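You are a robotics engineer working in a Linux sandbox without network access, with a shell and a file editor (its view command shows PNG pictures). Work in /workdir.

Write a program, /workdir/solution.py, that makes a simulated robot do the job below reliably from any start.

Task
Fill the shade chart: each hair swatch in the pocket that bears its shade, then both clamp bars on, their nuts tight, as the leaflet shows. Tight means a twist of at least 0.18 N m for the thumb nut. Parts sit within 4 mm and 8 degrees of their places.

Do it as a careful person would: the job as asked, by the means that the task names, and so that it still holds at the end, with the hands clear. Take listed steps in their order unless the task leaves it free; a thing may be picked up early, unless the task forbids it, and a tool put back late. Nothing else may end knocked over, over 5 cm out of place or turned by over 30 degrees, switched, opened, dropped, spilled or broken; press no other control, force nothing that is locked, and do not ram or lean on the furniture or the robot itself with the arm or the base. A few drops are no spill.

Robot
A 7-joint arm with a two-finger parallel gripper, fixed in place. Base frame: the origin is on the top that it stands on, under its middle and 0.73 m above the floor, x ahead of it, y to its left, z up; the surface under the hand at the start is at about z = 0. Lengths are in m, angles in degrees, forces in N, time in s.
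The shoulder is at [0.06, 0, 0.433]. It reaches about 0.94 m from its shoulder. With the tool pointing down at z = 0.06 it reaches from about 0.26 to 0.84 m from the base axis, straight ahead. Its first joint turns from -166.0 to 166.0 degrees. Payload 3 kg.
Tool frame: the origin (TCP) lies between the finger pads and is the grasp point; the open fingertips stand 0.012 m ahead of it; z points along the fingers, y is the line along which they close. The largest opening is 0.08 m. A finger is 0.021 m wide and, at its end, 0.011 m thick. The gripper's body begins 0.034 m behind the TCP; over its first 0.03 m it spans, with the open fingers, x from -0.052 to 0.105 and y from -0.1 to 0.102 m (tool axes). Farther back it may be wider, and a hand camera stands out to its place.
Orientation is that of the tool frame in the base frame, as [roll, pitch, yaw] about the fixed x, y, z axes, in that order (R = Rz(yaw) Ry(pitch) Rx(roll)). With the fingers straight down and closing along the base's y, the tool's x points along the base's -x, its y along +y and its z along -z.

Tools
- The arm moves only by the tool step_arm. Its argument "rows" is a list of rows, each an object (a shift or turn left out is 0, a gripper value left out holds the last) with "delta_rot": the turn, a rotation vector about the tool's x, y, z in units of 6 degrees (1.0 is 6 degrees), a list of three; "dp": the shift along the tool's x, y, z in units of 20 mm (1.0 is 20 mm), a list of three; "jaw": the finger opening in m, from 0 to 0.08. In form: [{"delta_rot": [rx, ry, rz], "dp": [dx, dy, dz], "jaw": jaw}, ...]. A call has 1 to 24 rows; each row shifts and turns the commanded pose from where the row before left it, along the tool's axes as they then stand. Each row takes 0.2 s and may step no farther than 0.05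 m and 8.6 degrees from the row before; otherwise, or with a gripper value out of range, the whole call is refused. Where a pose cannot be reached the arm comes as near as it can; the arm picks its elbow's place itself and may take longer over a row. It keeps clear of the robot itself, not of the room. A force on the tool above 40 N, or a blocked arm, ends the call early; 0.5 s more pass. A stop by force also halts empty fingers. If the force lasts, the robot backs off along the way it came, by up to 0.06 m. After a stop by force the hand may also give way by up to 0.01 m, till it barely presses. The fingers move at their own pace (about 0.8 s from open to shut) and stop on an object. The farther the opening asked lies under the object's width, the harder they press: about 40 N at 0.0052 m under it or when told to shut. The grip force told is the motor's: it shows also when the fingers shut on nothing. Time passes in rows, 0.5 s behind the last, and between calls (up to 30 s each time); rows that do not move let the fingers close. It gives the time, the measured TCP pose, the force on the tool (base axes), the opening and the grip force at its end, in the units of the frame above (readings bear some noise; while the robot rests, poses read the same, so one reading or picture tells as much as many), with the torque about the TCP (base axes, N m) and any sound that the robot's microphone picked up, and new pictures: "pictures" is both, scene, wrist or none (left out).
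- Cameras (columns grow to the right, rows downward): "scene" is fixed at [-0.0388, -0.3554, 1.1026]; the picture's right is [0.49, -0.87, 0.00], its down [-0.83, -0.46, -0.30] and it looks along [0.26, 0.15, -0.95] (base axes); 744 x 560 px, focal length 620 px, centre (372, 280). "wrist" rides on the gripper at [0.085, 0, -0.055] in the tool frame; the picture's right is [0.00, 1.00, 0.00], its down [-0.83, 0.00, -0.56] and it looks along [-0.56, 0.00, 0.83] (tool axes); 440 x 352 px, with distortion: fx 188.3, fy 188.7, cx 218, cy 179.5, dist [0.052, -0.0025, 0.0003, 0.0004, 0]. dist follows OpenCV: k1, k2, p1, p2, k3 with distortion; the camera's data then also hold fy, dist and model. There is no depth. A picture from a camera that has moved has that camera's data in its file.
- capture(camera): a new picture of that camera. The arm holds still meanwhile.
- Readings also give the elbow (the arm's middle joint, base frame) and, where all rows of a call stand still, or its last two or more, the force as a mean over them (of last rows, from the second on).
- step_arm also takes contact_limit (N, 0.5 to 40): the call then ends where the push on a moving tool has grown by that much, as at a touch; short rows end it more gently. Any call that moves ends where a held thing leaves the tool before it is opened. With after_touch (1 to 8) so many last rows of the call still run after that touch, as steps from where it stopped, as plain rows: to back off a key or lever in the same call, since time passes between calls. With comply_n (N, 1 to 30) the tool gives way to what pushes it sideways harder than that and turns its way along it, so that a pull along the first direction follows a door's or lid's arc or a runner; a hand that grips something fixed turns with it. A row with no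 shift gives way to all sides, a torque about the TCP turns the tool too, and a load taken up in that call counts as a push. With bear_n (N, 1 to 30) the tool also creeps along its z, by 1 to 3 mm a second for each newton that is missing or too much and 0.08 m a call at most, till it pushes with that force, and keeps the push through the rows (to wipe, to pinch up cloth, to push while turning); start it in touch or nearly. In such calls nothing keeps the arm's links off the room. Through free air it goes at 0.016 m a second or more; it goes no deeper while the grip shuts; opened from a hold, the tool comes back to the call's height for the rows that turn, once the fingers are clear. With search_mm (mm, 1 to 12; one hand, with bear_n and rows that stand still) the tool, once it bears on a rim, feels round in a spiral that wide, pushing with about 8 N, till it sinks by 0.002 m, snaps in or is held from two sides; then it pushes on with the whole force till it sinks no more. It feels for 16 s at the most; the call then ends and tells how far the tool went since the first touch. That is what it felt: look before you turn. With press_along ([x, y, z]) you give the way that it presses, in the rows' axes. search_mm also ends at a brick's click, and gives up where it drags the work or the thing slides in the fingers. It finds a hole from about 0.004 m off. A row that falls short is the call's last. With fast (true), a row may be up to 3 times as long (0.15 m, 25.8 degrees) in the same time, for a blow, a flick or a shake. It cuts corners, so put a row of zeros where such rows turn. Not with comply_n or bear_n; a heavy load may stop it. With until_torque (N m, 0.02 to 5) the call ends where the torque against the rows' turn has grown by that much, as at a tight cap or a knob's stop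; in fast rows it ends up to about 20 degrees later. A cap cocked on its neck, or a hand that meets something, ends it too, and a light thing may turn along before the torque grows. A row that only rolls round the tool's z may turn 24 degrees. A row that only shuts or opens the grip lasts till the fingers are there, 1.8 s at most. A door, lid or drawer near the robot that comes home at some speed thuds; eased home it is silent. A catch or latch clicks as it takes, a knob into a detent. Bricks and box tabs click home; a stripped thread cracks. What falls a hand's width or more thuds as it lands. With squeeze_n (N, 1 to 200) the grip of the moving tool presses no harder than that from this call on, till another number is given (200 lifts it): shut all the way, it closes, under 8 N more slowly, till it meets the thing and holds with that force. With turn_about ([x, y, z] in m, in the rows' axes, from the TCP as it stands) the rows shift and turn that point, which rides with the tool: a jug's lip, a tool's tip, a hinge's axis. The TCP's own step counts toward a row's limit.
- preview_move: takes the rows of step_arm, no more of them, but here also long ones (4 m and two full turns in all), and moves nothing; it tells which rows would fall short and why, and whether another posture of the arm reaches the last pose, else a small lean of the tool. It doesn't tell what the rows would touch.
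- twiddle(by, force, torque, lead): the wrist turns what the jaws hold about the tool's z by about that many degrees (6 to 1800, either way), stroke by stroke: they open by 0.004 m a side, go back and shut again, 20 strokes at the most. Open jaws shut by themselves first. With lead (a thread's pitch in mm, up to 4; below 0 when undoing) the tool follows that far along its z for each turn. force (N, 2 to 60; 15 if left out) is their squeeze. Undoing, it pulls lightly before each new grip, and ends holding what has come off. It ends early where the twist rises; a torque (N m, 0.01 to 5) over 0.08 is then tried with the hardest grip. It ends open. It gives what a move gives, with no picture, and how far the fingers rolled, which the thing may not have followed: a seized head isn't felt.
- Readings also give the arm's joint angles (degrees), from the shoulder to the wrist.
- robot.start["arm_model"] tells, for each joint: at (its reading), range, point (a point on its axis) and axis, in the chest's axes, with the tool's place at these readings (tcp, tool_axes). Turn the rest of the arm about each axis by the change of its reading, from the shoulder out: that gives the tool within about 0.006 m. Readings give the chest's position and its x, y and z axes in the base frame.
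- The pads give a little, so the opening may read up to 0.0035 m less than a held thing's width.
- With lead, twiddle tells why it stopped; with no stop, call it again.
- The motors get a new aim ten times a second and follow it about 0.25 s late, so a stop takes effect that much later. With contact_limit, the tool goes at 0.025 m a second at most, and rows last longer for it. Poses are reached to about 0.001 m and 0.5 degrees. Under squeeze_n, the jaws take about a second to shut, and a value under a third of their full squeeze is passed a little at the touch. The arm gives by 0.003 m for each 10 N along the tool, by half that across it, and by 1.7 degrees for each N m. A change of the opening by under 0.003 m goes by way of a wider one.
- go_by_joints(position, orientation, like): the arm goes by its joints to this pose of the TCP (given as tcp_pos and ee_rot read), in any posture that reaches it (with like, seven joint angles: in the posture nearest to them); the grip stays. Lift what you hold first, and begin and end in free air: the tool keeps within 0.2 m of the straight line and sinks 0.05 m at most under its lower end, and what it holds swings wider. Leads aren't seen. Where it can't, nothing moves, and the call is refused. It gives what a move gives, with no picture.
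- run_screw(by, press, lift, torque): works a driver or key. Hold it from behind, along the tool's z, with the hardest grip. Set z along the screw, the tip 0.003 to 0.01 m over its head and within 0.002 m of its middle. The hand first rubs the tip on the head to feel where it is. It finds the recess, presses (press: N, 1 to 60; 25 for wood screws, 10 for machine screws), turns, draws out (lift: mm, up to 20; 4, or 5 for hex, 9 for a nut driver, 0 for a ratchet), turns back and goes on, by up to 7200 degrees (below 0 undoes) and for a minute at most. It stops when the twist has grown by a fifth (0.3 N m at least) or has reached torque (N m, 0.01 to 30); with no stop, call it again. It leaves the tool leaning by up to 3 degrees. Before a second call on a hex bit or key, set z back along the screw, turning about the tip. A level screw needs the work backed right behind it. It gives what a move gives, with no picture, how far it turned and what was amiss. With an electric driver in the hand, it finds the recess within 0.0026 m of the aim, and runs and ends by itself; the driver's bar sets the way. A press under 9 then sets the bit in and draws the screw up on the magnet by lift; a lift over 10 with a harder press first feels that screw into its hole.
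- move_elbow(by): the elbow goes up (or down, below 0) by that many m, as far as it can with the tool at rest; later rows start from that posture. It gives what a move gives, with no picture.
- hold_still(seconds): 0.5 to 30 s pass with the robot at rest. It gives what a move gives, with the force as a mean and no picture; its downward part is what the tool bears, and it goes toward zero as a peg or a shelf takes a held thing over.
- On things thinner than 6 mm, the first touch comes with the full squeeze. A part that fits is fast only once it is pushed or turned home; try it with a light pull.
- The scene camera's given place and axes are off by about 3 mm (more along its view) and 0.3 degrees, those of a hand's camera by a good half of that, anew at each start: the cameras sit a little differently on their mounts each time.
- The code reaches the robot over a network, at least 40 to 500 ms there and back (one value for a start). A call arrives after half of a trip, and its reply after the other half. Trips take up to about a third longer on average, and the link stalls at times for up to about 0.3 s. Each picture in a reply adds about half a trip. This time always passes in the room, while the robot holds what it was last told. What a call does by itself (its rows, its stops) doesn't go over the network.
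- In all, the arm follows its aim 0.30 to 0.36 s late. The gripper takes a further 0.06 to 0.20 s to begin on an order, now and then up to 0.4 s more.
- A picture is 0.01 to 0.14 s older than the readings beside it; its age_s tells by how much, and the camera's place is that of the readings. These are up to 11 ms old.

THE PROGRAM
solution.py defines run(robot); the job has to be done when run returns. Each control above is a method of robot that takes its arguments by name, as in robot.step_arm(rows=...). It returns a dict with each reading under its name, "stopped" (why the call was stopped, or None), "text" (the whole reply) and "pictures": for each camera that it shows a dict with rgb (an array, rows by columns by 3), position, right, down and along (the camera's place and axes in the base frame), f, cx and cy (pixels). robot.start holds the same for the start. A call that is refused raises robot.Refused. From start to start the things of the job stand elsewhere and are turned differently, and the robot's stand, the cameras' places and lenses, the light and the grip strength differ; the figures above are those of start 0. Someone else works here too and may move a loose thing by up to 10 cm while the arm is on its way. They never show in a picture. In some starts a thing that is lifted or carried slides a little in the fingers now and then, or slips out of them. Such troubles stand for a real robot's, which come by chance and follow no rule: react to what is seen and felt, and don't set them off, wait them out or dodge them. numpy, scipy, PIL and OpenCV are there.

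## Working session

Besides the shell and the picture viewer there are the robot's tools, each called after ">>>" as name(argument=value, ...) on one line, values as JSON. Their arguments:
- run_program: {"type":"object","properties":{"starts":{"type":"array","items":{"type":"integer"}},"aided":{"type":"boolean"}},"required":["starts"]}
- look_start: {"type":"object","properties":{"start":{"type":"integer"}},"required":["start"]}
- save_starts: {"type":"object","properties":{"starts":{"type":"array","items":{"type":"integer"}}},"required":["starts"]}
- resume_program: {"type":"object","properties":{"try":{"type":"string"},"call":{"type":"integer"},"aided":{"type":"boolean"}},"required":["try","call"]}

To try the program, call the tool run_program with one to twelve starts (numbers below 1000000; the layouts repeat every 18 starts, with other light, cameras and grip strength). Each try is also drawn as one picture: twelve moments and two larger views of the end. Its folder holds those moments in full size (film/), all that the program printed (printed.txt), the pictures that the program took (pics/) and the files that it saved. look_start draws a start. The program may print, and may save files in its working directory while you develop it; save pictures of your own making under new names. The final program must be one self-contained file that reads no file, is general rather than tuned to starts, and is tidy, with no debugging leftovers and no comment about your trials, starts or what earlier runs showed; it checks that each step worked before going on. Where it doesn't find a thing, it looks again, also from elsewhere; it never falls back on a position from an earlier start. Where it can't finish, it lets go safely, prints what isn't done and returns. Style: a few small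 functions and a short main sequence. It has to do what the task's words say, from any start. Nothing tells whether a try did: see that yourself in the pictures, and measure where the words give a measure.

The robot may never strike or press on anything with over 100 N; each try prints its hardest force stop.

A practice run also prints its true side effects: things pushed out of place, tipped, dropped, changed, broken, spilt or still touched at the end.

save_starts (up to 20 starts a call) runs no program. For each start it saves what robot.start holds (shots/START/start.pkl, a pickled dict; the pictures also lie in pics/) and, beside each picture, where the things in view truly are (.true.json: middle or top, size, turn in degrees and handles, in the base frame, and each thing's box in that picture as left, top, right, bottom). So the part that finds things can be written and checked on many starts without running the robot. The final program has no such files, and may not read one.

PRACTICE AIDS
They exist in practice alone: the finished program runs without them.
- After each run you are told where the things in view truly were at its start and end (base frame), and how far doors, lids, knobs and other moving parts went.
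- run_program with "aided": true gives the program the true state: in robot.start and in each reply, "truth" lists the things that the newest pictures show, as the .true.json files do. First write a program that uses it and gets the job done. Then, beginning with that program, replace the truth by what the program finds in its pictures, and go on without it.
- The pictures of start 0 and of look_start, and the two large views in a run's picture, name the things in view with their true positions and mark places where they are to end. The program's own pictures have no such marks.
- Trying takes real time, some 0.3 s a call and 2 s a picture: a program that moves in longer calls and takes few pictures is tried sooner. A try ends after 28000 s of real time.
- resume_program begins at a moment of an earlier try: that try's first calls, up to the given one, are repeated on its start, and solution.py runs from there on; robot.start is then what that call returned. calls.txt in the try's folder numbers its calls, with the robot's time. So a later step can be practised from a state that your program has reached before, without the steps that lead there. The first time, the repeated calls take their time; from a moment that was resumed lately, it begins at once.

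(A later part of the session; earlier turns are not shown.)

```bash
cd /workdir; ls; ls dev runs; cat dev/geo.py dev/show.py dev/cal.py dev/base.py dev/x1.py
```

```text
dev
pics
runs
shots
solution.py
start0
dev:
base.py
cal.py
cal0.pkl
cal2.py
geo.py
m0.png
m1.png
m2.png
mont.py
o.png
ov.py
ov2.py
ov3.py
s1.png
s2.png
s3.png
show.py
tr.py
x1.py
z0.png

runs:
002_start9
003_start0
004_start0
005_start0
006_start0
007_start0
007_start1
007_start2
007_start3
007_start4
007_start5
007_start6
007_start7
007_start8
import numpy as np,cv2,pickle,json
def project(cam,P):
    P=np.asarray(P,float)-cam['position']
    z=P@cam['along'];x=P@cam['right']/z;y=P@cam['down']/z
    if 'dist' in cam and cam['dist'] is not None:
        k1,k2,p1,p2,k3=cam['dist'];r2=x*x+y*y;g=1+k1*r2+k2*r2*r2+k3*r2**3
        x,y=x*g+2*p1*x*y+p2*(r2+2*x*x),y*g+p1*(r2+2*y*y)+2*p2*x*y
    return np.stack([cam['cx']+cam['f']*x,cam['cy']+cam.get('fy',cam['f'])*y],-1)
def ortho(cam,x0,x1,y0,y1,z,res):
    xs=np.arange(x1,x0,-res);ys=np.arange(y1,y0,-res)
    X,Y=np.meshgrid(xs,ys,indexing='ij')
    uv=project(cam,np.stack([X,Y,np.full_like(X,z)],-1)).astype(np.float32)
    return cv2.remap(cam['rgb'],uv[...,0],uv[...,1],cv2.INTER_CUBIC)
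def start(i): return pickle.load(open(f'/workdir/shots/{i}/start.pkl','rb'))
def save(n,im): cv2.imwrite('/workdir/dev/'+n+'.png',im[:,:,::-1] if im.ndim==3 else im)
def shots(r): return pickle.load(open(f'/workdir/runs/{r}/shots.pkl','rb'))
def orthof(cam,c,h,u0,u1,v0,v1,z,res):
    """u: along heading (up in the picture), v: to the left"""
    us=np.arange(u1,u0,-res);vs=np.arange(v1,v0,-res)
    U,V=np.meshgrid(us,vs,indexing='ij');a=np.radians(h)
    X=c[0]+U*np.cos(a)-V*np.sin(a);Y=c[1]+U*np.sin(a)+V*np.cos(a)
    uv=project(cam,np.stack([X,Y,np.full_like(X,z)],-1)).astype(np.float32)
    return cv2.remap(cam['rgb'],uv[...,0],uv[...,1],cv2.INTER_CUBIC)
def grid(im,u1,v1,res,step=0.01):
    im=im.copy()
    for k in range(-40,41):
        r=int(round((u1-k*step)/res));c=int(round((v1-k*step)/res))
        if 0<=r<im.shape[0]:
            im[r,::4]=(0,0,255);cv2.putText(im,str(int(round(k*step*1000))),(0,r),0,0.4,(0,0,255))
        if 0<=c<im.shape[1]:
            im[::4,c]=(0,0,255);cv2.putText(im,str(int(round(k*step*1000))),(c,10),0,0.4,(0,0,255))
    return im
import sys,pickle,cv2,numpy as np
from geo import save
def sheet(ims,cols,scale,name='s'):
    ims=[cv2.resize(i,None,fx=scale,fy=scale,interpolation=cv2.INTER_CUBIC) for i in ims]
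    H=max(i.shape[0] for i in ims);W=max(i.shape[1] for i in ims)
    ims=[cv2.copyMakeBorder(i,0,H-i.shape[0],0,W-i.shape[1],0) for i in ims]
    while len(ims)%cols: ims.append(ims[0]*0)
    save(name,np.vstack([np.hstack(ims[i:i+cols]) for i in range(0,len(ims),cols)]))
if __name__=='__main__':
    S=pickle.load(open(f'/workdir/runs/{sys.argv[1]}/shots.pkl','rb'))
    idx=[int(i) for i in sys.argv[2].split(',')]
    sheet([S[i]['pictures']['wrist']['rgb'] for i in idx],int(sys.argv[3]),float(sys.argv[4]),sys.argv[5] if len(sys.argv)>5 else 's')
from geo import *
from scipy.spatial.transform import Rotation as Rot
from scipy.optimize import least_squares
from scipy.ndimage import map_coordinates,gaussian_filter1d
def corr(cam,d):
    A=np.stack([cam['right'],cam['down'],cam['along']],1)
    u,_,vt=np.linalg.svd(A);A=u@vt
    B=A@Rot.from_rotvec(d[3:6]).as_matrix()
    c=dict(cam);c.update(position=cam['position']+A@d[:3],right=B[:,0],down=B[:,1],along=B[:,2]);return c
def model(g):
    pitch,first,row,hw,top,bw,bt,bb=g
    P=[];N=[]
    for r in (1,-1):
        for s in (1,-1):
            for k in range(3):
                v=s*(first+k*pitch);u=r*row
                for t in (-.011,-.005,0,.005,.011): P.append((u+top,v+t));N.append((1,0))
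                for t in (.003,.006):
                    P.append((u+top-t,v+hw));N.append((0,1));P.append((u+top-t,v-hw));N.append((0,-1))
    for v in np.linspace(-.16,.16,20): P.append((bt,v));N.append((-1,0));P.append((bb,v));N.append((1,0))
    for u in (-.11,-.1,-.09,-.08,.015,.025,.075,.085,.095,.105): P.append((u,bw));N.append((0,-1));P.append((u,-bw));N.append((0,1))
    return np.array(P),np.array(N,float)
def world(pose,P,z=None):
    c,s=np.cos(pose[2]),np.sin(pose[2])
    P=np.asarray(P,float)
    return np.stack([pose[0]+c*P[...,0]-s*P[...,1],pose[1]+s*P[...,0]+c*P[...,1],P[...,2] if z is None else np.full(P.shape[:-1],z)],-1)
def measure(cam,pose,P,N,span):
    a=project(cam,world(pose,P,.01));b=project(cam,world(pose,P+N*1e-4,.01));t=project(cam,world(pose,P+N[:,::-1]*1e-4,.01))-a
    n=np.stack([t[:,1],-t[:,0]],1);n/=np.linalg.norm(n,axis=1)[:,None];n*=np.sign(((b-a)*n).sum(1))[:,None]
    sc=((b-a)*n).sum(1)/1e-4
    ts=np.arange(-12,12.01,.25);uv=a[:,None]+ts[None,:,None]*n[:,None]
    im=cam['rgb'].astype(float).min(2)
    pr=map_coordinates(im,[uv[...,1],uv[...,0]],order=1,mode='nearest')
    gr=gaussian_filter1d(pr,2.5,axis=1,order=1)*4
    gr[np.abs(ts)[None]>np.maximum(1.5,span*sc)[:,None]]=0
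    i=gr.argmax(1).clip(1,len(ts)-2);j=np.arange(len(a))
    l,m,r=gr[j,i-1],gr[j,i],gr[j,i+1]
    off=ts[i]+.25*.5*(l-r)/(l-2*m+r-1e-9)
    z=(world(pose,P,.01)-cam['position'])@cam['along']
    ok=(m>6)&(l>0)&(r>0)&(a[:,0]>6)&(a[:,0]<434)&(a[:,1]>6)&(a[:,1]<228)&(z>0.03)
    return np.flatnonzero(ok),(a+off[:,None]*n)[ok],n[ok]
def fit(cams,pose,g,free_g=True,pp=0):
    x=np.r_[pose,np.zeros(6),g]
    for span in (.004,.003,.002,.0015):
        P,N=model(x[9:]);obs=[measure(corr(c,x[3:9]),x[:3],P,N,span) for c in cams]
        def res(x,each=False):
            P,N=model(x[9:]);W=world(x[:3],P,.01)
            r=[((project(corr(c,x[3:9]),W[i])+pp-uv)*n).sum(1) for c,(i,uv,n) in zip(cams,obs)]
            if each: return r
            return np.concatenate(r+[(x[9:]-g)*(1 if free_g else 1e5)])
        x=least_squares(res,x,loss='cauchy',f_scale=.3,x_scale=1e-3).x
    r=res(x,True)
    print([(len(a),round(float(np.median(np.abs(a))),2)) for a in r])
    print('pose',x[:2],np.degrees(x[2]),'cam',x[3:6]*1e3,np.degrees(x[6:9]),'g',x[9:]*1e3)
    return x
if __name__=='__main__':
    np.set_printoptions(precision=4,suppress=True)
    cams=[s['pictures']['wrist'] for s in shots('004_start0')[:19]+shots('003_start0')[:8]]
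    x=fit(cams,[.3075,-.0945,np.radians(-10.3)],np.array([.0385,.039,.053,.015,.024,.166,.11,-.13]))
    x=fit(cams,x[:3],x[9:])
    x2=fit(cams,x[:3],x[9:],pp=-.5)
    pickle.dump(x,open('cal0.pkl','wb'))
import numpy as np, cv2, pickle, time, os
from scipy.spatial.transform import Rotation as Rot
def down(h,tilt=0.):
    return Rot.from_euler('z',h,degrees=True).as_matrix()@Rot.from_euler('y',-tilt,degrees=True).as_matrix()@np.diag([-1.,1,-1])
class Arm:
    def __init__(s,robot):
        s.r=robot;s.last=robot.start;s.shots=[];s.sync()
    def sync(s): s.cp=s.p;s.cR=s.R
    @property
    def p(s): return np.array(s.last['tcp_pos'])
    @property
    def R(s): return Rot.from_euler('xyz',s.last['ee_rot'],degrees=True).as_matrix()
    def rows(s,p,R,step=0.04,turn=8.):
        p0=s.cp;R0=s.cR
        d=np.array(p)-p0;rv=Rot.from_matrix(R0.T@R).as_rotvec(degrees=True)
        n=max(1,int(np.ceil(max(np.linalg.norm(d)/step,np.linalg.norm(rv)/turn))))
        out=[]
        for i in range(n):
            Ri=R0@Rot.from_rotvec(rv*i/n,degrees=True).as_matrix()
            out.append({'dp':(Ri.T@d/n/0.02).tolist(),'delta_rot':(rv/n/6).tolist()})
        return out
    def go(s,p,R,jaw=None,step=0.04,pictures=None,still=0,**kw):
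        p=np.array(p,float)
        rows=s.rows(p,R,step)+[{}]*still
        if jaw is not None: rows[0]['jaw']=jaw
        while rows:
            k=dict(kw)
            if len(rows)<=24 and pictures: k['pictures']=pictures
            s.last=s.r.step_arm(rows=rows[:24],**k);rows=rows[24:]
            if s.last['stopped']: break
        e=s.p-p;er=Rot.from_matrix(R.T@s.R).as_rotvec(degrees=True)
        s.cp=p;s.cR=R
        if s.last['stopped'] or np.linalg.norm(e)>.004 or np.linalg.norm(er)>2: s.sync();print(s.last['text'].split('1.0]]')[-1])
        print('go',np.round(p,4),'err',np.round(e*1000,1),np.round(er,1),'F',s.last['wrist_force'],'gap',s.last['finger_gap'],s.last['stopped'],'t',s.last['clock'],'q',np.round(s.last['joint angles']).astype(int))
        if pictures: s.keep()
    def keep(s):
        s.shots.append(s.last)
    def dump(s):
        pickle.dump(s.shots,open('shots.pkl','wb'))

    def fine(s,p,R,n=4):
        for i in range(n):
            e=p-s.p;er=Rot.from_matrix(s.R.T@R).as_rotvec(degrees=True)
            print('  fine',np.round(e*1e3,1),er.round(2))
            if np.linalg.norm(e[:2])<.0002 and np.abs(er).max()<.2: break
            s.last=s.r.step_arm(rows=[{'dp':(s.R.T@e/.02).tolist(),'delta_rot':(er/6).tolist()},{}])
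        s.cp=np.array(p);s.cR=R
    def say(s): print(s.last['text'].split('1.0]]')[-1],s.last['tcp_pos'],s.last['wrist_force'],s.last['ft_torque'],s.last['finger_gap'],s.last['gripper_force'],s.last['clock'])
def run(robot):
    a=Arm(robot)
    def pol(az,r,z): return np.array([.06+r*np.cos(np.radians(az)),r*np.sin(np.radians(az)),z])
    try:
        az0=np.degrees(np.arctan2(a.p[1],a.p[0]-.06))
        a.go(pol(az0,.40,.31),down(0))
        a.go(pol(az0,.41,.29),down(az0,-15))
        order=[-80,-40,0,40,80]
        if az0>0: order=order[::-1]
        for az in order:
            if abs(az-az0)>45: a.go(pol((az+az0)/2,.41,.29),down((az+az0)/2,-15))
            a.go(pol(az,.41,.28),down(az,-15),pictures='wrist');az0=az
    finally:
        a.dump()
```

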